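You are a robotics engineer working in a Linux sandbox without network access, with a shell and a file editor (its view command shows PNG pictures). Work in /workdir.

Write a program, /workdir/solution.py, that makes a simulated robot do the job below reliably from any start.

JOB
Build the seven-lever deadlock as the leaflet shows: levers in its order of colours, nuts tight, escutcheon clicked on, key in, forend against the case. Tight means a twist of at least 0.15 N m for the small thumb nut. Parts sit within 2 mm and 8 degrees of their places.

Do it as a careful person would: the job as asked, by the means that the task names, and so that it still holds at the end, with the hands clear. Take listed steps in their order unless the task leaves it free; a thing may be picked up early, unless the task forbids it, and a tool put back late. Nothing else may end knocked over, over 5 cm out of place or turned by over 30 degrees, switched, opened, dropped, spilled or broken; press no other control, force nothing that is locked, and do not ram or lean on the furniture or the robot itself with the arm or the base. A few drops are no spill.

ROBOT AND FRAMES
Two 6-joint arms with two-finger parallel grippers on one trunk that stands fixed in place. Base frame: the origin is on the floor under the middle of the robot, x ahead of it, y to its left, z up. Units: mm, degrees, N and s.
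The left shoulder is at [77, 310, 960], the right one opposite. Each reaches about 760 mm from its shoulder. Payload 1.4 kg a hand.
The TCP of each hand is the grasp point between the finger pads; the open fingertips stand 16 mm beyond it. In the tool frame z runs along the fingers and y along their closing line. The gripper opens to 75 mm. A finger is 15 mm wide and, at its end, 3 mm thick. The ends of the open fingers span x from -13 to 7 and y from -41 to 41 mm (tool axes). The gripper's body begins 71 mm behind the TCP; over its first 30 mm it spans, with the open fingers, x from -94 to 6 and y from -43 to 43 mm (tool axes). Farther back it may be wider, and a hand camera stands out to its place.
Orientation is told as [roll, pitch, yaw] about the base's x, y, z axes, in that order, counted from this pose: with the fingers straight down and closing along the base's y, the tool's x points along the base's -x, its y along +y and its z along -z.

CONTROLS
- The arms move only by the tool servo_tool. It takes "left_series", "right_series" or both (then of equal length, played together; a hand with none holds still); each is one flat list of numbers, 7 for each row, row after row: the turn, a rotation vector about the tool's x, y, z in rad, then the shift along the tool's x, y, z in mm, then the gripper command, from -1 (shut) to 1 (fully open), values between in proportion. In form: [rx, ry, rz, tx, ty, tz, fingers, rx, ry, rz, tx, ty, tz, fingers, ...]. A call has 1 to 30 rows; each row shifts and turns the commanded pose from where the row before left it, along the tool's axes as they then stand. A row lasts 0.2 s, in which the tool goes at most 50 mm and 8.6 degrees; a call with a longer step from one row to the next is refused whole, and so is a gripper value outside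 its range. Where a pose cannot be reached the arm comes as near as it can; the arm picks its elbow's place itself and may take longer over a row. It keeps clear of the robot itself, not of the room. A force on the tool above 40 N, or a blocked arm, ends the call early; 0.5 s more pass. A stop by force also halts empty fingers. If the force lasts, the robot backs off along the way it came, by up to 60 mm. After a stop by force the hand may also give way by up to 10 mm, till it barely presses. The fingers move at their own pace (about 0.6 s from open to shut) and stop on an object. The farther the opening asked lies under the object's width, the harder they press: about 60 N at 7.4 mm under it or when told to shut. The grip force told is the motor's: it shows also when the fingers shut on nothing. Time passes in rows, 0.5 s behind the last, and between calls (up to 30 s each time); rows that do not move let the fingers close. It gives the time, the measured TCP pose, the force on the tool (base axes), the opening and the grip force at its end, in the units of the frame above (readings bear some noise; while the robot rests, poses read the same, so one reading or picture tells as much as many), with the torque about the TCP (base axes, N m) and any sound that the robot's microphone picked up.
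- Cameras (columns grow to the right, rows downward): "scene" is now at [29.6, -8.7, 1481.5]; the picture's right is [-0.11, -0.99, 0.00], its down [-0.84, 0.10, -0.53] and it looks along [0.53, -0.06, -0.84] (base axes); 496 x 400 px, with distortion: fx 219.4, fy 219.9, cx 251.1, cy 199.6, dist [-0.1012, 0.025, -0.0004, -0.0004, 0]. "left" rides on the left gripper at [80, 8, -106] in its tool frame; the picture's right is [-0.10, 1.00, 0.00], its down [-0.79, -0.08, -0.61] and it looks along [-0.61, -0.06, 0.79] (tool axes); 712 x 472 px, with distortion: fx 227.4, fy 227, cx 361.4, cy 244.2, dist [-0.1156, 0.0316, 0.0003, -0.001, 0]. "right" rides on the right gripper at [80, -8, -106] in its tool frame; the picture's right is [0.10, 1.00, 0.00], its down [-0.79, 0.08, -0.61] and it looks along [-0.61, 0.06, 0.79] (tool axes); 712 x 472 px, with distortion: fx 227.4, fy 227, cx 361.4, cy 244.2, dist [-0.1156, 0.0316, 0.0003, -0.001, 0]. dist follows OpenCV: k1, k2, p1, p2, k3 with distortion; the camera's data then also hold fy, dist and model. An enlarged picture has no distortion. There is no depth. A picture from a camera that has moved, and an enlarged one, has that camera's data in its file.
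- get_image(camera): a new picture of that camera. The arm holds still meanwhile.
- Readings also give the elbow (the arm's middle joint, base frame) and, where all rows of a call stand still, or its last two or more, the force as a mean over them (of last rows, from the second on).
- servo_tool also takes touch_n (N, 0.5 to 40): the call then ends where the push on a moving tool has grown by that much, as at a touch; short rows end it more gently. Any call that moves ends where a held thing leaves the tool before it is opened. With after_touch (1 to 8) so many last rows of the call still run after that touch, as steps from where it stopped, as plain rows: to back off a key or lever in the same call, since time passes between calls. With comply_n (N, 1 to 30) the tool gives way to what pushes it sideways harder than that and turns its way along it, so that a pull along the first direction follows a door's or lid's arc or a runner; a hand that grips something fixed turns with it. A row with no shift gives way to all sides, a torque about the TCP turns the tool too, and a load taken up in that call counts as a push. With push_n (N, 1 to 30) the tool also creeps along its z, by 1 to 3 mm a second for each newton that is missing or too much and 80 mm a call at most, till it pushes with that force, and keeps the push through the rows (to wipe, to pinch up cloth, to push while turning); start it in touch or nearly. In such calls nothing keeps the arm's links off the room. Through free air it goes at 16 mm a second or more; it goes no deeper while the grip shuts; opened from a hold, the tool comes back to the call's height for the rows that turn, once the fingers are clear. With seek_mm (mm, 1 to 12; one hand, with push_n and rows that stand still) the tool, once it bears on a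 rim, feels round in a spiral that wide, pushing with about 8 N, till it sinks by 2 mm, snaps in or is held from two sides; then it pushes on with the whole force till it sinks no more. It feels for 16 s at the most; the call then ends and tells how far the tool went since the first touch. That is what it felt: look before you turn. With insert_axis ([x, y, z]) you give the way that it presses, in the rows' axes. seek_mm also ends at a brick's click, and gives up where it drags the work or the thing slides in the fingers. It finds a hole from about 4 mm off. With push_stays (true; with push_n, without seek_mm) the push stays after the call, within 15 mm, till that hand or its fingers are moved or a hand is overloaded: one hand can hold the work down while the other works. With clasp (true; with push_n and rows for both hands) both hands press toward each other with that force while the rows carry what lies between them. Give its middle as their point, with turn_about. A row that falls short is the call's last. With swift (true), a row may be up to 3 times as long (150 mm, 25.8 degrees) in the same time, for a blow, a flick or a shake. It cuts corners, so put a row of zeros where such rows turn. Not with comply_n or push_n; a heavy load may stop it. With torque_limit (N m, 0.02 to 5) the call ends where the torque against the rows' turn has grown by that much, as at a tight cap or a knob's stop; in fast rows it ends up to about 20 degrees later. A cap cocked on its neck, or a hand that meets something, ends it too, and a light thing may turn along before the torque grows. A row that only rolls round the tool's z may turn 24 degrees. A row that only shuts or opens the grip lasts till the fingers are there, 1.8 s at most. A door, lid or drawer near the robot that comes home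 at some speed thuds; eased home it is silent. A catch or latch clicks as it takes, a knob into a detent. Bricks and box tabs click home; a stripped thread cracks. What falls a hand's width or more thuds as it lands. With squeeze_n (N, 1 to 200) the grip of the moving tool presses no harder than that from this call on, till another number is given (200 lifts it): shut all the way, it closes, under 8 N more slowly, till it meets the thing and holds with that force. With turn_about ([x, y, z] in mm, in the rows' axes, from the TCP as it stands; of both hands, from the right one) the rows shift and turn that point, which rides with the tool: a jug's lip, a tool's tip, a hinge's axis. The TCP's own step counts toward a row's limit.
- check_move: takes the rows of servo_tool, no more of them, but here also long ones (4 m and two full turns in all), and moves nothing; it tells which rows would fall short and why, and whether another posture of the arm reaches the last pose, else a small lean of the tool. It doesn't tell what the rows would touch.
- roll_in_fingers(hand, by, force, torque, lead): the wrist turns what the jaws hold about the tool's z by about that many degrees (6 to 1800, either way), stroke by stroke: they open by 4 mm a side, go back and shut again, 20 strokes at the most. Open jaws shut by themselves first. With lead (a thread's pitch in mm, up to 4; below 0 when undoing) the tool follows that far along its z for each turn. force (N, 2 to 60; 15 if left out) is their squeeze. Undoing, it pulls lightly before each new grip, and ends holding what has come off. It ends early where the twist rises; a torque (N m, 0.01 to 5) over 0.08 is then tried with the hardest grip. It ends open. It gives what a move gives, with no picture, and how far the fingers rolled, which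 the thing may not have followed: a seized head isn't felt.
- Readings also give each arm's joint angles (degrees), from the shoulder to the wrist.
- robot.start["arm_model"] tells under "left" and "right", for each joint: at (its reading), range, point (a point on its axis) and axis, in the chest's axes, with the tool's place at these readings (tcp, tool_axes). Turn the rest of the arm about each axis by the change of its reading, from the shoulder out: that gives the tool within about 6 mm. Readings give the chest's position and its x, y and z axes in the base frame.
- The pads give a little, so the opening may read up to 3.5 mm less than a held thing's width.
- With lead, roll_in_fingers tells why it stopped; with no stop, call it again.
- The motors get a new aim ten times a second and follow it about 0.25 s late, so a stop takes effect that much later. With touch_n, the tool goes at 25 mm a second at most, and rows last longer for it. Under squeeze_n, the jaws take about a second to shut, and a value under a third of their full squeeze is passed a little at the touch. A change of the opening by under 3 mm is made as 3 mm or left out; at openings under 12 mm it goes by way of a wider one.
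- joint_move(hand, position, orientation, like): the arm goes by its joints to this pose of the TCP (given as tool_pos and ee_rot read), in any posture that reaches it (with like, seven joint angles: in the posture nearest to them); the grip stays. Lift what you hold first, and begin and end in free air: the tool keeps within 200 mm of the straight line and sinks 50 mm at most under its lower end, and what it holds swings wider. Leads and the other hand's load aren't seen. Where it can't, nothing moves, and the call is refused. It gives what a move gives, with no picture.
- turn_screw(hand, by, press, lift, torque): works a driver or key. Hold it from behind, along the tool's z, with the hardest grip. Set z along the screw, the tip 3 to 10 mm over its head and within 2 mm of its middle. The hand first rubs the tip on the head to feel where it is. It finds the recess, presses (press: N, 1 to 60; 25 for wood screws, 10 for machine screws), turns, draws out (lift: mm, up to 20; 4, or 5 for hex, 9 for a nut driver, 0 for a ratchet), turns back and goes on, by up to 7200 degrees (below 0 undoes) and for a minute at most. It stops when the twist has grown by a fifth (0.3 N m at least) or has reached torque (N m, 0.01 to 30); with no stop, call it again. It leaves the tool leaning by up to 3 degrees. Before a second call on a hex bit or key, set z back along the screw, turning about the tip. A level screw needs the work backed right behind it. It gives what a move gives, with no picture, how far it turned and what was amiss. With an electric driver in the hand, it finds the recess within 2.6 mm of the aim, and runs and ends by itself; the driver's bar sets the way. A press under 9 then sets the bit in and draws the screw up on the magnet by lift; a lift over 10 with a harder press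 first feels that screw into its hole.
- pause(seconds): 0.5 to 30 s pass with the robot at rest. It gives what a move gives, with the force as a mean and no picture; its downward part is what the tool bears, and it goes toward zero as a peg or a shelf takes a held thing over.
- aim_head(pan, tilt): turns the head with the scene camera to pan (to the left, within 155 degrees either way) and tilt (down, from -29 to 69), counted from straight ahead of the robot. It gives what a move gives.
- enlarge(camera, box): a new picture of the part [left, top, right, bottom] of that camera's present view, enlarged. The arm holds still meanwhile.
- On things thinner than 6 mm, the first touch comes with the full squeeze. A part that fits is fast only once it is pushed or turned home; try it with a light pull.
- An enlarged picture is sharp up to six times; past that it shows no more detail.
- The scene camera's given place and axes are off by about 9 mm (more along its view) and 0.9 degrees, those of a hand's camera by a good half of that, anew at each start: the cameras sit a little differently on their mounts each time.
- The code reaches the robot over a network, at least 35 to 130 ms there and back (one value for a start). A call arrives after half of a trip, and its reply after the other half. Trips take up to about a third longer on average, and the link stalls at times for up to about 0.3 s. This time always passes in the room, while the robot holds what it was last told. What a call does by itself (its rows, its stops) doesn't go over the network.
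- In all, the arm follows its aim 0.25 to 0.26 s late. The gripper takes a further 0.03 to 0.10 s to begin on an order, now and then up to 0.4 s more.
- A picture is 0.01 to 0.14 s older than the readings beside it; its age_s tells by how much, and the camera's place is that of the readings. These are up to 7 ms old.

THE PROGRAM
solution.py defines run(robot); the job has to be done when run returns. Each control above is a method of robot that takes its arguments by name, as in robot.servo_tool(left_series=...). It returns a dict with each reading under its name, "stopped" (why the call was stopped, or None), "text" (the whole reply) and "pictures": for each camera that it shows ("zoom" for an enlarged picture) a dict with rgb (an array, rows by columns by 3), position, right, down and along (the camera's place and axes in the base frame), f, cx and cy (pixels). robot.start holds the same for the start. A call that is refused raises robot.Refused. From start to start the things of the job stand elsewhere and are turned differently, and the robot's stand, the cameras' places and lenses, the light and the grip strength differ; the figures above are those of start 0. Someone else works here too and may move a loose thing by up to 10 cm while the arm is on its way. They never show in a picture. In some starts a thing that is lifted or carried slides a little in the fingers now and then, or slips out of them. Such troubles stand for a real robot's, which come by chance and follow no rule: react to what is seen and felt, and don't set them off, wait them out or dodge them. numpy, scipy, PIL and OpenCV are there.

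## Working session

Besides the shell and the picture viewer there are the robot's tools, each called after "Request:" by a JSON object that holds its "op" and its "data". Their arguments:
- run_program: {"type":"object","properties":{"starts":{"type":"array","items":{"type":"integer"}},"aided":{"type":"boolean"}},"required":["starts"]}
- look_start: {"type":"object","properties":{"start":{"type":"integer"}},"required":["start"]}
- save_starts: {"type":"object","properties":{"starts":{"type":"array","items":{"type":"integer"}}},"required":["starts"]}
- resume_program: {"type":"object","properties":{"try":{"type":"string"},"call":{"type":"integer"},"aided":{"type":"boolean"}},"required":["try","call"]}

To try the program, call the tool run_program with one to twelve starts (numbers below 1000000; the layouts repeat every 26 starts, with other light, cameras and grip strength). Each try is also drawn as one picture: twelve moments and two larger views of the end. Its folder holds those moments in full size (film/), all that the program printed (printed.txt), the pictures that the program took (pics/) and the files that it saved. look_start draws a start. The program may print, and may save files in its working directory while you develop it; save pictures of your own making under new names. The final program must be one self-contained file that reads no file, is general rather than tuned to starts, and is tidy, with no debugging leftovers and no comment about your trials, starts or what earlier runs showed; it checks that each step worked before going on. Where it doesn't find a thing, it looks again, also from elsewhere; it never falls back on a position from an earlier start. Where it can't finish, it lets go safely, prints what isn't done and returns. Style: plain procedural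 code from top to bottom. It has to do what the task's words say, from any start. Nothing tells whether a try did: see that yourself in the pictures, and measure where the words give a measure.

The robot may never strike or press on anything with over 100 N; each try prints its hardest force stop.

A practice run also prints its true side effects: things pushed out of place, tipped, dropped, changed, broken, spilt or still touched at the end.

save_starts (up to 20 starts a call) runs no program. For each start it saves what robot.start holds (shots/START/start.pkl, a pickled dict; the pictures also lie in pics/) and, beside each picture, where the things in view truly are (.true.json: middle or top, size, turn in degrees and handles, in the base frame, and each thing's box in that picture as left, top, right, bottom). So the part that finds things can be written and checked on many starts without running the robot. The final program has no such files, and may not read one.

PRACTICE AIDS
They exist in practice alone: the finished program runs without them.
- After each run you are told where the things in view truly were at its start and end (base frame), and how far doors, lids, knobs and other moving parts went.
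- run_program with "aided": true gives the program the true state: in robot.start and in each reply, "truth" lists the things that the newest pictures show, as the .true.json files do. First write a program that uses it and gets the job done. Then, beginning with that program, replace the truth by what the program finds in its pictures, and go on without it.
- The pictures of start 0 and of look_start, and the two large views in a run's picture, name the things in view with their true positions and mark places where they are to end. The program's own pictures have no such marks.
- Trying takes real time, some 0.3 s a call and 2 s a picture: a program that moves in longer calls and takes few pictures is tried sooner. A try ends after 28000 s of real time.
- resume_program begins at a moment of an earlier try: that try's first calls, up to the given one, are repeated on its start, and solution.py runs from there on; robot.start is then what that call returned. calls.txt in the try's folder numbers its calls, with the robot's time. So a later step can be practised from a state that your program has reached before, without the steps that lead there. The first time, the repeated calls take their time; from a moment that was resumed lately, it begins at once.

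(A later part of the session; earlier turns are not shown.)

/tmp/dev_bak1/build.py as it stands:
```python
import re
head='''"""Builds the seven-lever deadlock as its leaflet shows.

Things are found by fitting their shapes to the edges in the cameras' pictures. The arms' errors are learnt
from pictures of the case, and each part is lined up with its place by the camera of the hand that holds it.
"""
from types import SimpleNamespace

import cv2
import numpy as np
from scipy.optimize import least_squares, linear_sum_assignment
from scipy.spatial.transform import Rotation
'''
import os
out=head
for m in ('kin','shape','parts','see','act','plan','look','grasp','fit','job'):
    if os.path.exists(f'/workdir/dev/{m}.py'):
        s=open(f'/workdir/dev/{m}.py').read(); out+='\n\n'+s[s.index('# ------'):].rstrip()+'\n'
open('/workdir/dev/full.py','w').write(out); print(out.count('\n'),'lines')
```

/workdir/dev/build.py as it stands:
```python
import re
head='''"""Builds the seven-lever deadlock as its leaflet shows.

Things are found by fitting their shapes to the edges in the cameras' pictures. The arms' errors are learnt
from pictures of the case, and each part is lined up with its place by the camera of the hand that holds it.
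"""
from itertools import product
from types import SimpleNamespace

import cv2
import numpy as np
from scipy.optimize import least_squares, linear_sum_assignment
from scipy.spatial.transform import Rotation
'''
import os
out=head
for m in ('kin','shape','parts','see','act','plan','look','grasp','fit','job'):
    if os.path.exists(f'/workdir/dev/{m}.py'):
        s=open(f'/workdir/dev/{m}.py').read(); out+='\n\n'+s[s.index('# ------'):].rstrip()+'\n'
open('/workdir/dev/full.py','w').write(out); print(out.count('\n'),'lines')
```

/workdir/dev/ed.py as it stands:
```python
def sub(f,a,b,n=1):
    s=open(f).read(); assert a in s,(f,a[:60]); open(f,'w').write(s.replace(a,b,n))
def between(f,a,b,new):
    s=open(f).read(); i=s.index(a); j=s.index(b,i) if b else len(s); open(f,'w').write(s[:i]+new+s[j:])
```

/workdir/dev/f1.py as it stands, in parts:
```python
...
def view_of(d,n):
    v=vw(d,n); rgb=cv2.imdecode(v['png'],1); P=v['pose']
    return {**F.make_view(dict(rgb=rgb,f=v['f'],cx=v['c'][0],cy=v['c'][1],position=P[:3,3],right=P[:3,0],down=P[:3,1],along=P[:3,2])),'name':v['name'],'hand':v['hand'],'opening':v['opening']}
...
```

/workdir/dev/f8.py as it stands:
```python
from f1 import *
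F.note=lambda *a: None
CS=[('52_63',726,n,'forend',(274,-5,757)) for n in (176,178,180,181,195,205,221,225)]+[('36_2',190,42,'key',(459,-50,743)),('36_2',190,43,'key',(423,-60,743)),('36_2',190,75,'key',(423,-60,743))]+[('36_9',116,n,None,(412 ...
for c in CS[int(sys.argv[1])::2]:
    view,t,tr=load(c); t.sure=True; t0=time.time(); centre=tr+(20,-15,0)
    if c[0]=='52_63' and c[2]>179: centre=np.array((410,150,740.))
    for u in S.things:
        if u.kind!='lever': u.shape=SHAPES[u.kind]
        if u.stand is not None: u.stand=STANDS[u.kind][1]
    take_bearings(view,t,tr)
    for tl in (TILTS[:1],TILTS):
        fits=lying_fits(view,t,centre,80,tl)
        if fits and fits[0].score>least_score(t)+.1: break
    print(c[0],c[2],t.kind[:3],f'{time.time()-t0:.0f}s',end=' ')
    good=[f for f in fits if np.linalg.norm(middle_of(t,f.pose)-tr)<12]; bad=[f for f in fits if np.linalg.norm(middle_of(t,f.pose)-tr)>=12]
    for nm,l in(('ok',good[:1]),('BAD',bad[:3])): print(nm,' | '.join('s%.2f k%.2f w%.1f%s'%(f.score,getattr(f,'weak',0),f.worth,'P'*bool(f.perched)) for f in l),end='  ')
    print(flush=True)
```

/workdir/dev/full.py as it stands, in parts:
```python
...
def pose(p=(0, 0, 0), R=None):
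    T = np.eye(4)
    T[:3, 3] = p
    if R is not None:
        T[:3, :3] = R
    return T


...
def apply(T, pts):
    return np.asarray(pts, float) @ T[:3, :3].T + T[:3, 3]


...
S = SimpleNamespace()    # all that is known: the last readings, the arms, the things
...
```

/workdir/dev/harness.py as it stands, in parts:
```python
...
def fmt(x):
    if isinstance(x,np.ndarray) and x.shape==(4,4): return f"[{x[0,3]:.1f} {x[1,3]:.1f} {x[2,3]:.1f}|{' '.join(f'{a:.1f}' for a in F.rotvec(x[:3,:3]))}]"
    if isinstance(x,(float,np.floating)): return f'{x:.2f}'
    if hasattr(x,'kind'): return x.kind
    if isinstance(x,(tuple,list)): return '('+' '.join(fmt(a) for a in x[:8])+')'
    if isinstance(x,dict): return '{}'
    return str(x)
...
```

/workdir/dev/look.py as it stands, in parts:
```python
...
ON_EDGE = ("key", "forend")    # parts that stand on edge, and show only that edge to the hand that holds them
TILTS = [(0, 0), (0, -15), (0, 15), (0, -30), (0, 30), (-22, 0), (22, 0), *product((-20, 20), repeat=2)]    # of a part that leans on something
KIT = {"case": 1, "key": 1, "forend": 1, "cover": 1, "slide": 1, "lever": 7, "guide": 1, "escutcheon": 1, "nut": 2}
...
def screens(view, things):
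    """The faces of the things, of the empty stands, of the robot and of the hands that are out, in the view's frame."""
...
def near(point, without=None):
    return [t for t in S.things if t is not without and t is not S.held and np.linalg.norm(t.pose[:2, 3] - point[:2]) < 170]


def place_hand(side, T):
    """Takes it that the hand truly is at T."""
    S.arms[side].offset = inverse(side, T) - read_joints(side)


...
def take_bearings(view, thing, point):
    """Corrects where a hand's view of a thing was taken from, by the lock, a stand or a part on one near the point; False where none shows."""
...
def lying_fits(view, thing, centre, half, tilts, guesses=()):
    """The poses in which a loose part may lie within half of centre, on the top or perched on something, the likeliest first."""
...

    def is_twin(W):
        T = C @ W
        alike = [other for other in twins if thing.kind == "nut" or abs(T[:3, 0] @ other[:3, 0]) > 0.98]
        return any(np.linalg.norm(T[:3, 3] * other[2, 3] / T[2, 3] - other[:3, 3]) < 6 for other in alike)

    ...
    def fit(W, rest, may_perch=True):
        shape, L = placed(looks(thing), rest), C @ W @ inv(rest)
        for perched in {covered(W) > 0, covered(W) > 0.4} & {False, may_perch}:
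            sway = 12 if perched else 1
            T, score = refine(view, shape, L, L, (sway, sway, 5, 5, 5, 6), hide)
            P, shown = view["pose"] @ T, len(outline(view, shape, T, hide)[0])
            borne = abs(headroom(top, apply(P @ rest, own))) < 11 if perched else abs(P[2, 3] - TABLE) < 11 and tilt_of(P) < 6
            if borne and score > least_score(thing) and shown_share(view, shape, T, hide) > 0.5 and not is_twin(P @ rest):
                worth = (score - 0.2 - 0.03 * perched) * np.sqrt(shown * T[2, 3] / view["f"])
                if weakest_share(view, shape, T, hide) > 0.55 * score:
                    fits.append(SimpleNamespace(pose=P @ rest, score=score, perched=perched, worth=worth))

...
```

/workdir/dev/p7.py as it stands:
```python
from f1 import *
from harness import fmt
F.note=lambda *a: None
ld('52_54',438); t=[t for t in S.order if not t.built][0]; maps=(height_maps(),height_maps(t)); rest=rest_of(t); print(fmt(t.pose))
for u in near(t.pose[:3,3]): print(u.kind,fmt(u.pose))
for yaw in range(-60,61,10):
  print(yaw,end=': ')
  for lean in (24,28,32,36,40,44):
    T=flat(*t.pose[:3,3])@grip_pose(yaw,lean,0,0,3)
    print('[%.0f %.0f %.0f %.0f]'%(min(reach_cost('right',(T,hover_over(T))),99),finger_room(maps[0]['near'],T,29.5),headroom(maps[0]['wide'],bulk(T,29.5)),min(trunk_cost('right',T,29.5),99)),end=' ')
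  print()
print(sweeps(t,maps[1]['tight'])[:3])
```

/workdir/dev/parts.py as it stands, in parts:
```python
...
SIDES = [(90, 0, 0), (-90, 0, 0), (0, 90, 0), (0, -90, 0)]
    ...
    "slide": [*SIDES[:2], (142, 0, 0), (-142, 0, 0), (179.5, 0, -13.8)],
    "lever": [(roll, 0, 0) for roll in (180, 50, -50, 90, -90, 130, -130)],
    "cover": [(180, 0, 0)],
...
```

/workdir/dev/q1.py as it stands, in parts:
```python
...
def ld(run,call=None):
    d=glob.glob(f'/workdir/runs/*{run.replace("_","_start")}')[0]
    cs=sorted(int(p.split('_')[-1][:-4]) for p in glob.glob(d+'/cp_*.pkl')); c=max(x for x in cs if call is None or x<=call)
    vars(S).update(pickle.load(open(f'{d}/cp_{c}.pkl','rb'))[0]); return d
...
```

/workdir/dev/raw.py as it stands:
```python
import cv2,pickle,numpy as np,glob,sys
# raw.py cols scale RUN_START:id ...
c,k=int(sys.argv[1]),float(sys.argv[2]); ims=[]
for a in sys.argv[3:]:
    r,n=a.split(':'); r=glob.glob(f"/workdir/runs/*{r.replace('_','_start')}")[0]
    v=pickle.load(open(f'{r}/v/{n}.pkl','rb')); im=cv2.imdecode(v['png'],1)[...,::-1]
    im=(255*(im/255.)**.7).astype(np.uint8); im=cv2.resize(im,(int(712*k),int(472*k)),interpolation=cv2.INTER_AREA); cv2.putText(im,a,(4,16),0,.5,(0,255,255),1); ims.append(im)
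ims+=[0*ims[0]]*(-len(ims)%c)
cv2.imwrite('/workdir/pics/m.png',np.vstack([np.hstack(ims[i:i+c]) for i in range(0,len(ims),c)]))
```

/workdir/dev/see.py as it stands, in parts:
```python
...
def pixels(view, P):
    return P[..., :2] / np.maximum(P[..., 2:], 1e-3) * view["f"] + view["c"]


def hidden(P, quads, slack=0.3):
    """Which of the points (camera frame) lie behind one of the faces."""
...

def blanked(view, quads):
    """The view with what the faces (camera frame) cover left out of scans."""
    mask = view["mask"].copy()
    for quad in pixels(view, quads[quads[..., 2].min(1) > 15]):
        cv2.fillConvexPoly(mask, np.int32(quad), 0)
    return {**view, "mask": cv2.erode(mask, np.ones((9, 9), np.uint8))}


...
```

```bash
cd /tmp/w; echo $PYTHONPATH; python3 /workdir/dev/p7.py
```

```text
[186.0 -205.3 740.0|0.0 0.0 -1.3]
escutcheon [269.8 -256.9 740.0|0.0 0.0 -87.8]
nut [186.0 -205.3 740.0|0.0 0.0 -1.3]
-60: [0 -147 -93 99] [0 -146 -91 99] [0 -146 -93 99] [0 -146 -96 3] [0 -146 -92 2] [0 -145 -95 2] 
-50: [0 -146 -84 3] [0 -146 -86 2] [0 -145 -7 1] [0 -144 -9 1] [0 -144 -17 0] [0 -143 -25 0] 
-40: [0 3 -11 1] [0 3 -9 0] [0 3 -7 0] [0 3 -9 0] [0 -1 -17 0] [0 -7 -25 0] 
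-30: [0 3 -11 0] [0 3 -9 0] [0 3 -7 0] [0 3 -9 0] [0 -1 -17 0] [0 -7 -25 0] 
-20: [0 3 -11 0] [0 3 -9 0] [0 3 -7 0] [0 3 -9 0] [0 -1 -17 0] [0 -7 -25 0] 
-10: [0 3 -11 0] [0 3 -9 0] [0 3 -7 0] [0 3 -6 0] [0 -1 -9 0] [0 -7 -25 0] 
0: [0 3 -11 0] [0 3 -9 0] [0 3 -7 0] [0 3 3 0] [0 3 -5 0] [0 2 -17 0] 
10: [0 3 -11 0] [0 3 -9 0] [0 3 -7 0] [0 3 -6 0] [0 3 -5 0] [0 2 -13 0] 
20: [0 3 -11 0] [0 3 -9 0] [0 3 -7 0] [0 3 -6 0] [0 3 -5 0] [0 2 -13 0] 
30: [0 3 -11 0] [0 3 -9 0] [0 3 -7 0] [0 3 -6 0] [0 3 -6 0] [0 2 -13 0] 
40: [0 3 -11 2] [0 3 -9 1] [0 3 -7 0] [0 3 -6 0] [0 3 -6 0] [0 2 -13 0] 
50: [0 -146 -84 99] [0 -146 -86 99] [0 -145 -7 3] [0 -144 -6 2] [0 -144 -6 2] [0 -143 -13 1] 
60: [0 -147 -93 99] [0 -146 -91 99] [0 -146 -93 99] [0 -146 -96 99] [0 -146 -92 99] [0 -145 -95 99] 
[(np.float64(-10.30090007824565), array([ 183.7, -206.5,  747. ]), array([20.,  0.,  0.])), (np.float64(-10.166925482030088), array([ 183.7, -206.5,  747. ]), array([17.3, 10. ,  0. ])), (np.float64(-9.770641899534713), array([ 183.7, -206.5,  747. ]), array([10. , 17.3,  0. ]))]
```

```bash
cd /workdir/dev; cat lg.sh; cat q1.py; cat harness.py; ./lg.sh 53_64 'lying|bearings' 170 | head -40
```

```text
#!/bin/bash
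# lg.sh RUN [grep -v pattern]
f=$(ls -d /workdir/runs/*${1/_/_start})/log.txt
grep -vE "${2:- lock | in hand }" $f | cut -d' ' -f1,3- | cut -c1-${3:-130}
import pickle,sys,numpy as np,full as F,glob
from full import S,SimpleNamespace as NS
np.set_printoptions(precision=1,suppress=True,linewidth=200)
F.note=lambda *a:None
def ld(run,call=None):
    d=glob.glob(f'/workdir/runs/*{run.replace("_","_start")}')[0]
    cs=sorted(int(p.split('_')[-1][:-4]) for p in glob.glob(d+'/cp_*.pkl')); c=max(x for x in cs if call is None or x<=call)
    vars(S).update(pickle.load(open(f'{d}/cp_{c}.pkl','rb'))[0]); return d
def vw(d,n): return pickle.load(open(f'{d}/v/{n}.pkl','rb'))
if __name__=='__main__':
    d=ld('28_11',300); v=vw(d,79); T=v['pose']@F.inv(S.arms['left'].mount)
    t=[t for t in S.order if not t.built][0]; maps=F.height_maps(t)
    print(F.inv(F.of_kind('case')[0].pose)@T)
    print([(s,round(F.hand_room(maps,F.shifted(T,(0,0,-0.5)),23.5+s,'tight'),2)) for s in (0,3,4.5,6.5,9.5,13.5)])
    for run in ('28_10','28_2'):
        ld(run); t=[t for t in S.order if not t.built][0]; print(run,t.kind,t.pose[:3,3],F.yaw_of(t.pose),{s:a.usual for s,a in S.arms.items()})
        maps=(F.height_maps(),F.height_maps(t)); rows=[]
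        for side in F.SIGN:
            for g in F.grips_of(t):
                T=t.pose@g.pose; q=np.array([F.inverse(side,P) for P in (T,F.shifted(T,(0,0,F.HOVER)))])
                jr=min(F.joint_room(q),F.joint_room(q-S.arms[side].usual))
                op=g.width+9; room=min(F.hand_room(maps[0],T,op,'near'),F.hand_room(maps[1],T,g.width,'tight'))
                rows.append((min(jr-4,room,0 if F.clear_of_trunk(side,T,op) else -5),side,F.rotvec(g.pose[:3,:3]),g.pose[:3,3],F.tilt_of(T@F.pose(R=F.FINGERS_DOWN)),jr,room,F.clear_of_trunk(side,T,op),F.seat_cost(side,g,t,maps[1])[0],q[0]))
        for r in sorted(rows,key=lambda r:-r[0])[:7]: print('  ',*[f'{a:.1f}' if isinstance(a,float) else a for a in r])
import sys,pickle,time,traceback,os,json; sys.path.insert(0,'/workdir/dev')
import numpy as np, cv2
import full as F
from full import S
np.set_printoptions(precision=1,suppress=True,linewidth=200)
H=dict(calls=0,n=0,view=None,depth=0); LOG=open('log.txt','w'); os.makedirs('v',exist_ok=True); T0=time.time()
def fmt(x):
    if isinstance(x,np.ndarray) and x.shape==(4,4): return f"[{x[0,3]:.1f} {x[1,3]:.1f} {x[2,3]:.1f}|{' '.join(f'{a:.1f}' for a in F.rotvec(x[:3,:3]))}]"
    if isinstance(x,(float,np.floating)): return f'{x:.2f}'
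    if hasattr(x,'kind'): return x.kind
    if isinstance(x,(tuple,list)): return '('+' '.join(fmt(a) for a in x[:8])+')'
    if isinstance(x,dict): return '{}'
    return str(x)
def note(*a):
    if a[0]=='ORDER': S.order=list(a[1]); return save('ready')
    if a[0]=='SAVE': return save(a[1])
    print(f"{H['calls']} {S.now['time_s']:.0f}s v{H['n']}",*[fmt(x) for x in a],file=LOG,flush=True)
F.note=note
def overlay(view,shape,T,screens,im,col):
    X,al=F.edge_points(shape,*F.outline(view,shape,T,screens,step=4))
    if not len(X): return
    P,uv,n=F.project_edges(view,T,X,al); off,w=F.nearest_edges(view,uv,n,1.0)
    for p,ww in zip(uv,w): cv2.circle(im,(int(p[0]*16),int(p[1]*16)),12,col if ww>0.3 else (255,0,0),-1,cv2.LINE_AA,4)
PEND=[]
def flush(keep=0):
    while len(PEND)>keep: flush1(PEND.pop(0))
def flush1(v):
    im=(255*(v['rgb']/255.)**.7).astype(np.uint8)
    fits=v.get('fits',{})
    if v['name']=='scene' and v['size'][0]>1000:
        for t in S.things: overlay(v,t.shape,F.inv(v['pose'])@t.pose if t.kind!='leaflet' else t.seen,None,im,(0,255,255))
    else:
        for k,(sh,T,scr,s) in enumerate(fits.values()):
            overlay(v,sh,T,scr,im,[(0,255,255),(255,255,0),(255,0,255)][k%3]); cv2.putText(im,f'{s:.2f}',(80+50*k,14),0,.5,(255,255,0),1)
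    cv2.imwrite(f"v/{v['n']}.jpg",im[...,::-1])
    pickle.dump({**{k:v[k] for k in('f','c','pose','name','hand','opening')},'png':cv2.imencode('.jpg',v['rgb'],[1,97])[1],'fits':[(len(sh['ends']),T,s) for sh,T,scr,s in fits.values()],'held':v['held']},open(f"v/{v['n']}.pkl",'wb'))
def viewer(f):
    def g(*a,**k):
        flush(1); v=f(*a,**k); H['n']+=1; v['n']=H['n']; PEND.append(v); s=v['name']
        v['hand']=F.hand(s) if s!='scene' else None; v['opening']=S.now.get(s+'_opening'); v['held']=S.held and S.held.kind; return v
    return g
F.look=viewer(F.look); F.top_view=viewer(F.top_view)
_refine=F.refine_in
def refine(sights,shape,T,*a,**k):
    T,s=_refine(sights,shape,T,*a,**k); key=len(shape['ends'])
    for view,C,screens in sights:
        d=view.setdefault('fits',{})
        if key not in d or s>d[key][3]: d[key]=(shape,C@T,screens,s)
    return T,s
F.refine_in=refine
_command=F.command
def command(control,**a):
    H['calls']+=1; r=_command(control,**a)
    ex=[l for l in r['text'].split('\n') if not l.startswith(('left_','right_','chest','head','time','stops so far','stopped in')) and 'allow a turn' not in l and l.strip()]
    if r.get('stopped') or (ex and control not in('enlarge','get_image')): note('!',control,str(r.get('stopped'))[:110],' / '.join(ex)[:300])
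    return r
F.command=command
def save(name):
    d={k:v for k,v in vars(S).items() if k!='robot'}; d['now']={k:v for k,v in S.now.items() if k not in('pictures','truth')}
    pickle.dump((d,H['calls'],H['n']),open(f"cp_{H['calls']}.pkl",'wb')); note('CHECKPOINT',name,f'real {time.time()-T0:.0f}')
def load(robot,path):
    d,H['calls'],H['n']=pickle.load(open(path,'rb')); vars(S).update(d); S.robot=robot; S.now.update(robot.start); vars(S).setdefault('watching',None)
    for t in S.things:
        if t.kind!='lever': t.shape=F.SHAPES[t.kind]
        vars(t).setdefault('perched',False); vars(t).setdefault('home',t.pose)
        if t.stand is not None: t.stand=F.STANDS[t.kind][1]
    if not hasattr(S,'ground'): S.ground=cv2.convexHull(np.float32(np.concatenate([F.corners(F.looks(t),t.pose)[:,:2] for t in S.things]+[s['quads'].reshape(-1,3)[:,:2] for s in S.stands])))
def guard(f):
    def run(robot):
        try: f(robot)
        except Exception: print(traceback.format_exc()[-900:]); LOG.write(traceback.format_exc())
        flush(); LOG.flush()
    return run
GL=[]
_glide=F.glide
def glide(side,goals,free=True,extra=0.0):
    arm=S.arms[side]; q0=F.joints(side); a0=arm.aim.copy(); r=_glide(side,goals,free,extra); q1=F.joints(side)
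    with open('glide.txt','a') as f, np.printoptions(precision=2,floatmode='fixed',sign=' '):
        print(H['calls'],side[0],len(goals),'F' if free else 'C','q',q1.round(),'sag',arm.sag.round(1),'err',q1-goals[-1],'lag',arm.aim-F.read_joints(side),'mm',(F.hand(side)-F.forward(side,goals[-1]))[:3,3].round(1),'f',np.array(S.now[side+'_wrist_force']).round(0),file=f)
    return r
F.glide=glide
def photo(n=3,sides=('left','right'),dist=60):
    case=F.of_kind('case')[0]
    for side in sides:
        maps=F.height_maps(); opts=F.viewpoints(side,F.apply(case.pose,(0,0,40)),maps,dist); vis=[]
        for _ in range(min(n,len(opts))):
            sp=[min([np.linalg.norm(q-v) for v in vis],default=-abs(q[5])) for q in opts]; vis.append(opts[int(np.argmax(sp))])
            S.arms[side].opening=75; F.travel(side,F.forward(side,vis[-1]),20); F.look_at_lock(side)
def nutyaw(): return [t["yaw"] for t in S.now.get("truth") or [] if "nut" in t["name"] and t["centre"][2] > 780]
F.nutyaw=nutyaw
_plan=F.plan_for
def plan_for(t,fine=False):
    H['plans']=H.get('plans',0)+(not fine)
    if H['plans']>H.get('most',999): raise F.Stuck('plan limit')
    return _plan(t,fine)
F.plan_for=plan_for
def go_on(path,count=99):
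    def run(robot):
        H['most']=8*count; load(robot,path); to_do=[t for t in S.order if not t.built][:count]
        try:
            for t in to_do:
                F.install(t)
                if t.kind=='nut': save('nut'); F.tighten(t)
                save(t.kind)
            F.park()
        except F.Stuck as e: F.give_up(e,'rest')
    return guard(run)
175 v47 lock 0.65 [-0.2 -0.2 -0.1|-0.4 -0.1 -0.0]
175 v47 seated lever 0.70 0.70 [0.2 -0.8 -1.7|0.2 0.6 -0.2]
180 v48 lock 0.58 [-0.9 1.0 1.0|0.2 0.0 0.1]
180 v48 seated lever 0.49 0.49 [-0.6 0.2 -1.2|-0.2 0.4 -0.8]
184 v49 lock 0.67 [-1.5 0.4 -0.4|-0.5 -0.3 0.2]
184 v49 seated lever 0.57 0.57 [0.4 -0.5 -1.0|-0.0 -0.3 -0.3]
189 v51 confirm lever [487.1 57.5 792.2|-15.1 -7.8 -88.7] ((0.64 3.18 [504.4 65.3 797.7|-57.1 -60.0 75.5]) (0.63 3.08 [504.3 65.1 797.4|-57.0 -60.1 75.4]))
189 v51 found again lever [504.4 65.3 799.6|-57.1 -60.0 75.5] True
189 v51 CHECKPOINT found real 307
189 v51 plan lever left [-0.0 -11.0 6.7|-94.2 -94.2 -49.0] 5.38 inf 75 [359.8 59.6 744.1|-19.5 5.2 -29.7]
191 v52 locate lever (0.24) [-10.2 -1.1 -0.6|-3.9 0.3 -0.2]
192 v53 locate lever (0.27) [-22.8 0.3 7.5|-2.2 -0.9 -7.1]
197 v55 confirm lever [471.8 62.4 784.5|92.9 -94.1 -48.5] ((0.64 3.77 [473.5 64.0 789.6|91.0 -93.8 -51.3]) (0.62 3.61 [472.0 62.1 786.2|91.4 -94.7 -48.0]))
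197 v55 found again lever [473.5 64.0 791.6|91.0 -93.8 -51.3] True
197 v55 nudge lever left [464.0 64.6 814.5|0.0 160.0 0.0] [ -0. -20.   0.]
199 v56 locate lever (0.65) [0.0 -6.8 -0.0|3.3 -0.8 2.5]
209 v58 confirm lever [501.5 63.7 804.0|66.0 -68.1 -70.1] ((0.45 1.64 [489.0 80.1 790.7|9.7 -161.2 -3.9]))
211 v59 confirm lever [501.5 63.7 804.0|66.0 -68.1 -70.1] ((0.87 4.29 [511.7 80.2 783.3|37.2 35.6 76.4]) (0.85 3.99 [511.9 84.2 783.6|-35.8 39.2 -89.7]))
211 v59 found again lever [511.7 80.2 781.3|37.2 35.6 76.4] True
211 v59 plan lever left [-0.3 5.3 6.2|81.0 101.9 -56.6] 7.08 inf 75 [359.5 59.5 747.8|15.7 42.8 129.5]
213 v60 locate lever (0.85) [9.3 -7.8 -1.0|2.8 0.0 -0.1]
213 v60 plan lever left [-0.5 6.1 5.5|76.6 97.5 -59.7] 7.03 inf 75 [360.4 60.5 748.0|34.0 -11.6 -43.6]
215 v61 locate lever (0.72) [-8.7 -7.1 -0.1|-2.6 -0.2 0.3]
215 v61 plan lever left [-0.6 6.4 5.1|74.4 95.3 -61.2] 7.14 inf 75 [360.4 60.5 748.1|34.1 -11.3 -43.6]
217 v62 locate lever (0.62) [-1.3 -4.7 0.3|-1.3 1.5 -1.7]
217 v62 nudge lever left [522.0 78.5 774.4|55.0 151.2 -9.7] [10.  17.3  0. ]
219 v63 locate lever (0.85) [-6.6 -10.8 0.6|3.0 2.7 -2.0]
229 v65 confirm lever [556.0 160.3 758.4|46.1 59.7 53.3] ()
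231 v66 confirm lever [556.0 160.3 758.4|46.1 59.7 53.3] ()
249 v68 confirm lever [460.0 212.9 769.4|-12.8 156.3 5.0] ((0.68 3.56 [456.7 227.9 776.2|24.7 30.6 96.0]) (0.66 3.44 [458.4 228.3 778.2|-103.0 -115.1 38.3]))
249 v68 found again lever [456.7 227.9 774.2|24.7 30.6 96.0] True
249 v68 plan lever left [0.0 3.8 7.1|97.5 97.5 -45.5] 4.15 inf 75 [359.6 59.6 745.3|12.6 30.5 132.2]
251 v69 locate lever (0.25) [-4.7 -8.1 0.2|1.9 1.3 0.4]
252 v70 locate lever (0.28) [-2.5 -4.2 7.4|2.4 2.2 -0.2]
256 v72 confirm lever [470.0 216.2 760.8|25.7 8.5 -168.6] ((0.67 3.52 [457.8 228.1 775.7|24.4 30.9 94.4]) (0.64 3.33 [458.3 229.2 778.4|-135.8 -86.0 47.1]))
256 v72 found again lever [457.8 228.1 773.7|24.4 30.9 94.4] True
256 v72 plan lever left [0.0 3.8 7.1|97.5 97.5 -45.5] 4.35 inf 75 [359.6 59.6 745.3|12.6 30.5 132.2]
258 v73 locate lever (0.27) [-0.7 -7.2 0.8|1.8 1.9 0.6]
259 v74 locate lever (0.33) [-6.4 24.3 -0.1|1.8 3.3 1.2]
264 v76 confirm lever [460.1 273.2 762.8|-15.9 -16.4 -164.4] ((0.57 2.90 [448.6 291.0 779.2|59.5 105.8 50.7]) (0.57 2.87 [447.8 290.1 777.2|58.4 106.3 50.0]))
```

```bash
cd /workdir/dev; python3 raw.py 3 0.7 53_64:47 53_64:48 53_64:50 53_64:51 53_64:55 53_64:59
```

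```text
(no output)
```

View /workdir/pics/m.png

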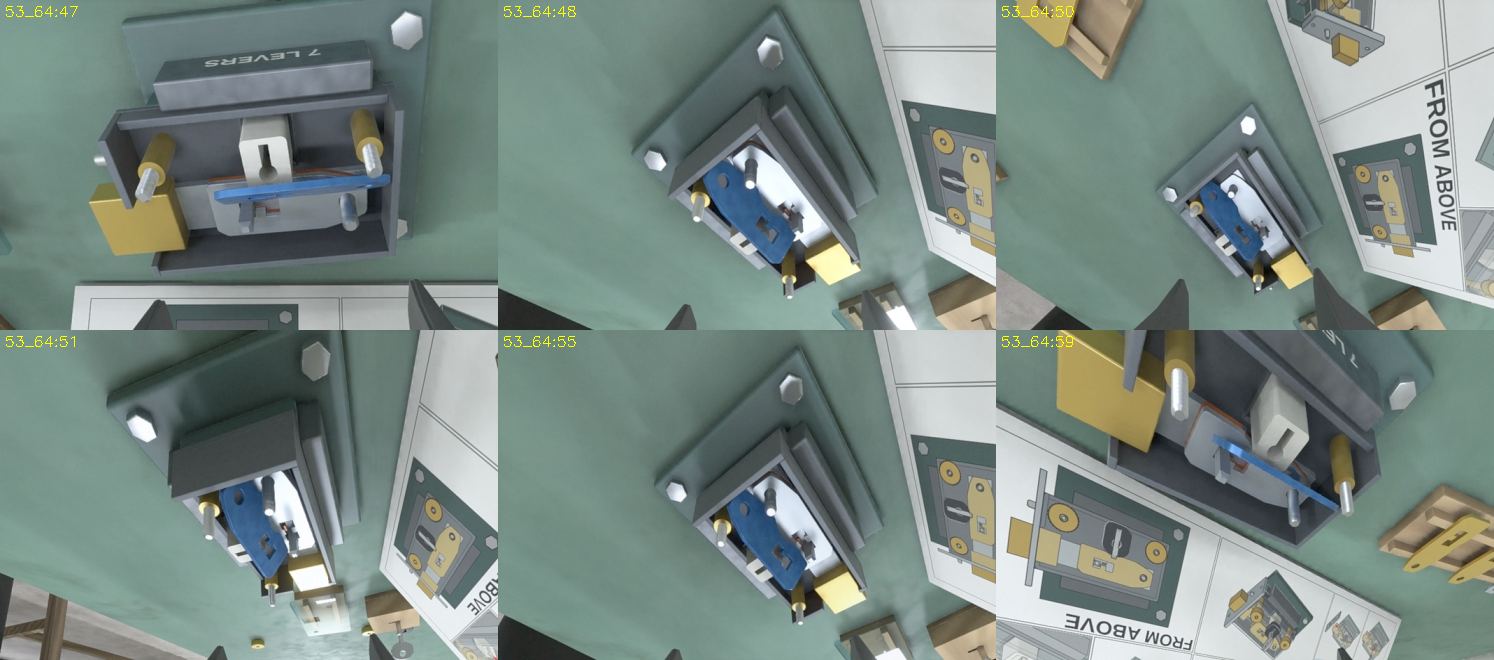

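```bash
cd /workdir/dev; cat > e.py <<'E'
from ed import *
sub('parts.py','''[(roll, 0, 0) for roll in (180, 50, -50, 90, -90, 130, -130)]''','''[(180, 0, 0), *SIDES[:2]]''')
sub('look.py','''TILTS = [(0, 0), (0, -15), (0, 15), (0, -30), (0, 30), (-22, 0), (22, 0), *product((-20, 20), repeat=2)]''','''TILTS = [(0, 0), *product([0], (-15, 15, -30, 30)), *product((-22, 22, -42, 42), [0]), *product((-20, 20), repeat=2)]''')
E
python3 e.py; python3 build.py; cat > f10.py <<'E'
from f1 import *
from harness import fmt
F.note=lambda *a: None
for n in [int(a) for a in sys.argv[1:]]:
    ld('52_64',173); d='/workdir/runs/053_start64'; t=[t for t in S.order if t.built][-1]; t.built=False; S.watching=S.held=None
    view=view_of(d,n); S.working=view['name']; F.place_hand(view['name'],view['hand']); S.now[view['name']+'_opening']=view['opening']
    tr=np.array([472,62,785.]); centre=tr+(15,0,0) if n<64 else np.array([457,228,770.])
    take_bearings(view,t,centre); t0=time.time()
    for tl in (TILTS[:1],TILTS):
        fits=lying_fits(view,t,centre,40,tl)
        print(n,len(tl),f'{time.time()-t0:.0f}s')
        for f in fits[:6]:
            v=view['pose'][:3,3]-f.pose[:3,3]; print('   ',fmt(f.pose),'s%.2f w%.1f face%.2f d%.0f'%(f.score,f.worth,abs(f.pose[:3,2]@v)/np.linalg.norm(v),np.linalg.norm(f.pose[:3,3]-tr)))
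E
cd /tmp/w; (python3 /workdir/dev/f10.py 50 51 55 > a.txt &  python3 /workdir/dev/f10.py 59 68 72 > b.txt; wait); cat a.txt b.txt
```

```text
2381 lines
50 1 2s
    [472.3 63.4 791.3|-120.0 120.3 -19.2] s0.50 w2.5 face0.83 d6
    [472.6 63.3 788.6|10.8 -15.1 -90.1] s0.48 w2.4 face0.83 d4
    [463.1 52.8 801.8|65.1 -66.0 -67.4] s0.49 w2.3 face0.29 d21
50 13 14s
    [486.2 59.2 786.5|5.5 14.0 -91.8] s0.55 w3.0 face0.89 d15
    [474.0 63.3 789.8|114.4 -115.7 -19.0] s0.53 w2.9 face0.98 d5
    [474.3 64.1 794.8|98.0 -95.4 -51.7] s0.53 w2.9 face0.78 d10
    [472.4 63.3 789.1|97.0 -98.4 -44.1] s0.52 w2.7 face0.83 d4
    [471.9 63.4 791.0|-118.8 119.2 -21.7] s0.50 w2.6 face0.81 d6
    [471.4 63.4 788.7|-129.0 119.8 -28.5] s0.50 w2.5 face0.85 d4
51 1 3s
    [484.6 48.4 803.5|61.8 -77.8 -81.7] s0.48 w1.8 face0.00 d26
    [482.1 49.0 803.7|-62.0 81.7 -78.0] s0.46 w1.7 face0.02 d25
    [480.2 41.1 802.2|-61.3 82.3 -78.1] s0.45 w1.2 face0.00 d28
51 13 24s
    [504.5 65.8 798.1|-56.6 -60.4 74.9] s0.64 w3.2 face0.02 d35
    [504.1 64.3 796.8|41.0 -68.1 -55.4] s0.58 w3.0 face0.06 d34
    [501.1 60.0 795.1|-97.1 67.3 -76.8] s0.58 w2.9 face0.04 d31
    [503.9 61.1 796.0|43.2 -67.0 -58.4] s0.57 w2.9 face0.06 d34
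    [502.1 61.2 799.0|59.4 91.5 47.8] s0.57 w2.9 face0.00 d33
    [501.4 63.3 796.1|-100.4 64.7 -78.7] s0.56 w2.9 face0.05 d31
55 1 2s
    [495.6 77.7 795.8|-123.0 -118.8 1.6] s0.48 w2.4 face0.84 d30
55 13 22s
    [504.9 66.8 801.2|-48.7 -64.1 63.2] s0.64 w3.2 face0.03 d37
    [495.6 77.7 795.8|-123.0 -118.8 1.6] s0.48 w2.4 face0.84 d30
    [486.9 61.1 788.8|-19.6 -5.9 -87.1] s0.47 w2.3 face0.97 d15
    [478.6 40.1 799.6|68.4 -86.3 -99.2] s0.47 w1.3 face0.00 d27
59 1 3s
59 13 29s
    [463.5 58.4 793.4|-43.2 42.8 -79.9] s0.72 w3.0 face0.01 d12
    [496.2 28.0 798.2|-102.6 -93.6 40.7] s0.52 w2.2 face0.02 d44
    [497.3 39.6 798.3|93.6 -105.6 -46.9] s0.50 w1.7 face0.02 d36
68 1 1s
68 13 17s
    [426.2 219.5 756.9|-40.8 33.7 -74.1] s0.63 w3.3 face0.00 d166
    [435.4 228.6 776.5|33.8 -97.8 136.4] s0.46 w1.2 face0.02 d171
72 1 2s
72 13 18s
    [440.7 225.0 770.4|-93.3 -113.9 43.2] s0.56 w2.6 face0.00 d167
    [434.3 257.0 770.7|110.0 -92.4 -34.8] s0.55 w1.9 face0.00 d199
    [436.1 229.1 776.4|34.2 -96.0 136.7] s0.45 w1.6 face0.02 d171
```

```bash
cd /workdir/dev; cat > e.py <<'E'
from ed import *
sub('see.py','''def blanked(view, quads):''','''def evenness(view, shape, T, screens):
    """How far the faces of a shape that face the same way show one colour in the view, from 0 to 1."""
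    a, b, c, d = apply(T, shape["quads"]).transpose(1, 0, 2)
    u, v = np.mgrid[0.2:0.9:0.3, 0.2:0.9:0.3].reshape(2, -1, 1, 1)
    P, n = ((a + u * (b - a)) * (1 - v) + (d + u * (c - d)) * v).reshape(-1, 3), np.tile(np.cross(c - a, d - b), (9, 1))
    area = -np.einsum("ij,ij->i", n, P) * ~hidden(P, np.concatenate([apply(T, shape["quads"]), screens]))
    P, n, area = P[area > 0], n[area > 0], area[area > 0]
    uv = np.clip(np.round(pixels(view, P)).astype(int), 0, view["size"] - 1)
    tone, n = view["tone"][uv[:, 1], uv[:, 0]], n / np.linalg.norm(n, axis=1, keepdims=True)
    pairs = (n @ n.T > 0.97) * np.outer(area, area)
    return (pairs * (np.abs(tone[:, None] - tone).max(2) < 0.25)).sum() / (pairs.sum() + 1e-9)


def blanked(view, quads):''')
sub('look.py','''                    fits.append(SimpleNamespace(pose=P @ rest, score=score, perched=perched, worth=worth))''','''                    fits.append(SimpleNamespace(pose=P @ rest, score=score, perched=perched, worth=worth, weak=evenness(view, thing.shape, T @ rest, solids)))''')
sub('look.py','''    def is_twin(W):''','''    solids = screens(view, near(centre, thing))
    size = np.ptp(own, axis=0)

    def is_edge_on(T):
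        return size.min() < 5 and abs(T[:3, size.argmin()] @ T[:3, 3]) < 0.25 * np.linalg.norm(T[:3, 3])

    def is_twin(W):''')
sub('look.py''' and not is_twin(P @ rest):''',''' and not is_twin(P @ rest) and not is_edge_on(T @ rest):''')
sub('look.py','''[W for W in poses if not is_twin(W)][:3]''','''[W for W in poses if not is_twin(W) and not is_edge_on(C @ W)][:3]''')
E
python3 e.py; python3 build.py; sed -i "s/d%.0f'%(f.score/d%.0f e%.2f'%(f.score/; s/np.linalg.norm(f.pose\[:3,3\]-tr)))/np.linalg.norm(f.pose[:3,3]-tr),f.weak))/" f10.py; cd /tmp/w; (python3 /workdir/dev/f10.py 50 51 > a.txt &  python3 /workdir/dev/f10.py 55 48 49 > b.txt; wait); cat a.txt b.txt; (python3 /workdir/dev/f8.py 0 > a.txt &  python3 /workdir/dev/f8.py 1 > b.txt; wait); cat a.txt b.txt
```

```text
2381 lines
50 1 2s
55 1 2s
52_63 176 for 7s ok s0.70 k0.00 w5.4  BAD   
52_63 180 for 9s ok   BAD   
52_63 195 for 15s ok   BAD   
52_63 221 for 20s ok   BAD   
36_2 42 key 1s ok s0.65 k0.00 w4.0  BAD   
36_2 75 key 7s ok s0.62 k0.00 w3.9  BAD   
36_9 38 lev 9s ok s0.71 k0.00 w4.5P  BAD   
36_9 42 lev 8s ok s0.75 k0.00 w4.9P  BAD   
35_4 23 sli 8s ok s0.78 k0.00 w6.9  BAD   
35_4 36 esc 3s ok s0.67 k0.00 w4.3  BAD   
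35_15 19 cov 15s ok s0.44 k0.00 w2.5P  BAD s0.49 k0.00 w3.3P | s0.42 k0.00 w2.5P | s0.41 k0.00 w2.4P  
35_15 37 esc 2s ok   BAD s0.71 k0.00 w3.8 | s0.71 k0.00 w3.8 | s0.59 k0.00 w2.8  
35_15 41 for 4s ok s0.79 k0.00 w7.0  BAD   
34_6 89 cov 7s ok s0.55 k0.00 w4.3P  BAD   
34_6 58 lev 4s ok s0.55 k0.00 w3.0P  BAD   
52_63 178 for 7s ok s0.65 k0.00 w4.6  BAD   
52_63 181 for 12s ok   BAD   
52_63 205 for 19s ok   BAD   
52_63 225 for 17s ok   BAD   
36_2 43 key 7s ok s0.64 k0.00 w4.2  BAD   
36_9 37 lev 2s ok s0.92 k0.00 w6.5P  BAD s0.65 k0.00 w3.5P  
36_9 40 lev 17s ok s0.83 k0.00 w5.6P  BAD   
35_4 20 cov 1s ok s0.72 k0.00 w6.2P  BAD s0.53 k0.00 w3.2 | s0.51 k0.00 w3.1 | s0.51 k0.00 w3.0  
35_4 29 nut 2s ok s0.65 k0.00 w2.4  BAD   
35_4 38 key 4s ok s0.56 k0.00 w2.9  BAD   
35_15 31 nut 1s ok s0.62 k0.00 w2.5  BAD   
35_15 39 key 7s ok s0.52 k0.00 w2.8  BAD s0.47 k0.00 w1.8 | s0.49 k0.00 w1.7P  
34_14 52 lev 20s ok   BAD s0.71 k0.00 w4.3P | s0.69 k0.00 w3.9P | s0.62 k0.00 w3.6P  
34_19 144 esc 2s ok s0.66 k0.00 w4.0  BAD   
34_6 70 lev 2s ok s0.59 k0.00 w3.3P  BAD     File "/workdir/dev/e.py", line 25
    sub('look.py','''[W for W in poses if not is_twin(W)][:3]''','''[W for W in poses if not is_twin(W) and not is_edge_on(C @ W)][:3]''')
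                                                                                                                                      ^
SyntaxError: unterminated triple-quoted string literal (detected at line 25)
Traceback (most recent call last):
  File "/workdir/dev/f10.py", line 13, in <module>
    v=view['pose'][:3,3]-f.pose[:3,3]; print('   ',fmt(f.pose),'s%.2f w%.1f face%.2f d%.0f e%.2f'%(f.score,f.worth,abs(f.pose[:3,2]@v)/np.linalg.norm(v),np.linalg.norm(f.pose[:3,3]-tr),f.weak))
                                                                                                                                                                                         ^^^^^^
AttributeError: 'types.SimpleNamespace' object has no attribute 'weak'
Traceback (most recent call last):
  File "/workdir/dev/f10.py", line 13, in <module>
    v=view['pose'][:3,3]-f.pose[:3,3]; print('   ',fmt(f.pose),'s%.2f w%.1f face%.2f d%.0f e%.2f'%(f.score,f.worth,abs(f.pose[:3,2]@v)/np.linalg.norm(v),np.linalg.norm(f.pose[:3,3]-tr),f.weak))
                                                                                                                                                                                         ^^^^^^
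AttributeError: 'types.SimpleNamespace' object has no attribute 'weak'
```

```bash
cd /workdir/dev; sed -i "s/^sub('look.py''' and/sub('look.py',''' and/" e.py; python3 e.py && python3 build.py && cd /tmp/w && { (python3 /workdir/dev/f10.py 50 51 > a.txt &  python3 /workdir/dev/f10.py 55 48 49 > b.txt; wait); cat a.txt b.txt; (python3 /workdir/dev/f8.py 0 > a.txt &  python3 /workdir/dev/f8.py 1 > b.txt; wait); cat a.txt b.txt; }
```

```text
2400 lines
50 1 2s
    [472.3 63.4 791.3|-120.0 120.3 -19.2] s0.50 w2.5 face0.83 d6 e0.81
    [472.6 63.3 788.6|10.8 -15.1 -90.1] s0.48 w2.4 face0.83 d4 e0.86
    [461.7 52.8 804.0|66.1 74.3 65.1] s0.50 w2.4 face0.32 d23 e0.17
    [463.1 52.8 801.8|65.1 -66.0 -67.4] s0.49 w2.3 face0.29 d21 e0.21
    [464.0 52.6 802.1|-71.5 -60.7 76.5] s0.46 w1.9 face0.25 d21 e0.17
50 13 15s
    [486.2 59.2 786.5|5.5 14.0 -91.8] s0.55 w3.0 face0.89 d15 e0.46
    [474.0 63.3 789.8|114.4 -115.7 -19.0] s0.53 w2.9 face0.98 d5 e0.66
    [474.3 64.1 794.8|98.0 -95.4 -51.7] s0.53 w2.9 face0.78 d10 e0.89
    [472.4 63.3 789.1|97.0 -98.4 -44.1] s0.52 w2.7 face0.83 d4 e0.93
    [471.9 63.4 791.0|-118.8 119.2 -21.7] s0.50 w2.6 face0.81 d6 e0.82
    [471.4 63.4 788.7|-129.0 119.8 -28.5] s0.50 w2.5 face0.85 d4 e0.82
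51 1 2s
51 13 23s
55 1 2s
    [495.6 77.7 795.8|-123.0 -118.8 1.6] s0.48 w2.4 face0.84 d30 e0.27
55 13 22s
    [495.6 77.7 795.8|-123.0 -118.8 1.6] s0.48 w2.4 face0.84 d30 e0.27
    [486.9 61.1 788.8|-19.6 -5.9 -87.1] s0.47 w2.3 face0.97 d15 e0.29
48 1 2s
48 13 23s
    [472.2 62.2 786.6|97.4 -100.1 -42.2] s0.51 w2.6 face0.85 d2 e0.87
    [476.9 67.2 795.8|93.8 -97.2 -53.5] s0.48 w2.3 face0.76 d13 e0.88
    [473.1 62.7 787.9|113.2 -116.6 -25.2] s0.45 w2.0 face0.88 d3 e0.85
49 1 2s
49 13 18s
    [480.9 51.9 786.2|35.0 10.1 -85.4] s0.52 w2.8 face0.97 d14 e0.35
52_63 176 for 7s ok s0.70 k0.88 w5.4  BAD   
52_63 180 for 8s ok   BAD   
52_63 195 for 15s ok   BAD   
52_63 221 for 21s ok   BAD   
36_2 42 key 2s ok s0.65 k0.65 w4.0  BAD   
36_2 75 key 7s ok s0.62 k0.67 w3.9  BAD   
36_9 38 lev 9s ok s0.71 k1.00 w4.5P  BAD   
36_9 42 lev 7s ok s0.75 k0.99 w4.9P  BAD   
35_4 23 sli 8s ok s0.78 k0.54 w6.9  BAD   
35_4 36 esc 4s ok s0.67 k0.96 w4.3  BAD   
35_15 19 cov 18s ok s0.44 k0.92 w2.5P  BAD s0.49 k0.42 w3.3P | s0.42 k0.44 w2.5P | s0.41 k0.40 w2.4P  
35_15 37 esc 3s ok   BAD s0.71 k0.96 w3.8 | s0.71 k0.96 w3.8 | s0.59 k0.95 w2.8  
35_15 41 for 6s ok s0.79 k0.68 w7.0  BAD   
34_6 89 cov 9s ok s0.55 k0.41 w4.3P  BAD   
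34_6 58 lev 4s ok s0.55 k0.94 w3.0P  BAD   
52_63 178 for 22s ok   BAD   
52_63 181 for 10s ok   BAD   
52_63 205 for 19s ok   BAD   
52_63 225 for 17s ok   BAD   
36_2 43 key 8s ok s0.64 k0.79 w4.2  BAD   
36_9 37 lev 2s ok s0.92 k0.79 w6.5P  BAD   
36_9 40 lev 17s ok s0.83 k0.96 w5.6P  BAD   
35_4 20 cov 3s ok s0.72 k0.42 w6.2P  BAD s0.53 k0.81 w3.2 | s0.51 k0.80 w3.1 | s0.51 k0.80 w3.0  
35_4 29 nut 2s ok s0.65 k0.84 w2.4  BAD   
35_4 38 key 5s ok s0.56 k0.92 w2.9  BAD   
35_15 31 nut 2s ok s0.62 k0.55 w2.5  BAD   
35_15 39 key 10s ok s0.52 k0.80 w2.8  BAD s0.47 k0.74 w1.8 | s0.49 k0.74 w1.7P  
34_14 52 lev 19s ok   BAD s0.71 k0.97 w4.3P | s0.69 k0.97 w3.9P | s0.62 k0.95 w3.6P  
34_19 144 esc 2s ok s0.66 k0.83 w4.0  BAD   
34_6 70 lev 3s ok s0.59 k0.99 w3.3P  BAD   
```

```bash
cd /workdir/dev; cat > e.py <<'E'
from ed import *
between('look.py','''    solids = screens(view, near(centre, thing))''','''    def is_twin(W):''','''    def is_edge_on(W):
        T = C @ W
        return thing.kind == "lever" and abs(T[:3, 2] @ T[:3, 3]) < 0.25 * np.linalg.norm(T[:3, 3])

''')
E
cat ed.py; grep -n "def lying_fits" -A45 look.py | sed -n 1,46p | cut -c1-170 | grep -n "solids\|size\|is_edge_on\|worth"
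```

```text
def sub(f,a,b,n=1):
    s=open(f).read(); assert a in s,(f,a[:60]); open(f,'w').write(s.replace(a,b,n))
def between(f,a,b,new):
    s=open(f).read(); i=s.index(a); j=s.index(b,i) if b else len(s); open(f,'w').write(s[:i]+new+s[j:])
9:388-    solids = screens(view, near(centre, thing))
10:389-    size = np.ptp(own, axis=0)
12:391-    def is_edge_on(T):
13:392-        return size.min() < 5 and abs(T[:3, size.argmin()] @ T[:3, 3]) < 0.25 * np.linalg.norm(T[:3, 3])
30:409-            if borne and score > least_score(thing) and shown_share(view, shape, T, hide) > 0.5 and not is_twin(P @ rest) and not is_edge_on(T @ rest):
31:410-                worth = (score - 0.2 - 0.03 * perched) * np.sqrt(shown * T[2, 3] / view["f"])
33:412-                    fits.append(SimpleNamespace(pose=P @ rest, score=score, perched=perched, worth=worth, weak=evenness(view, thing.shape, T @ rest, solids)))
```

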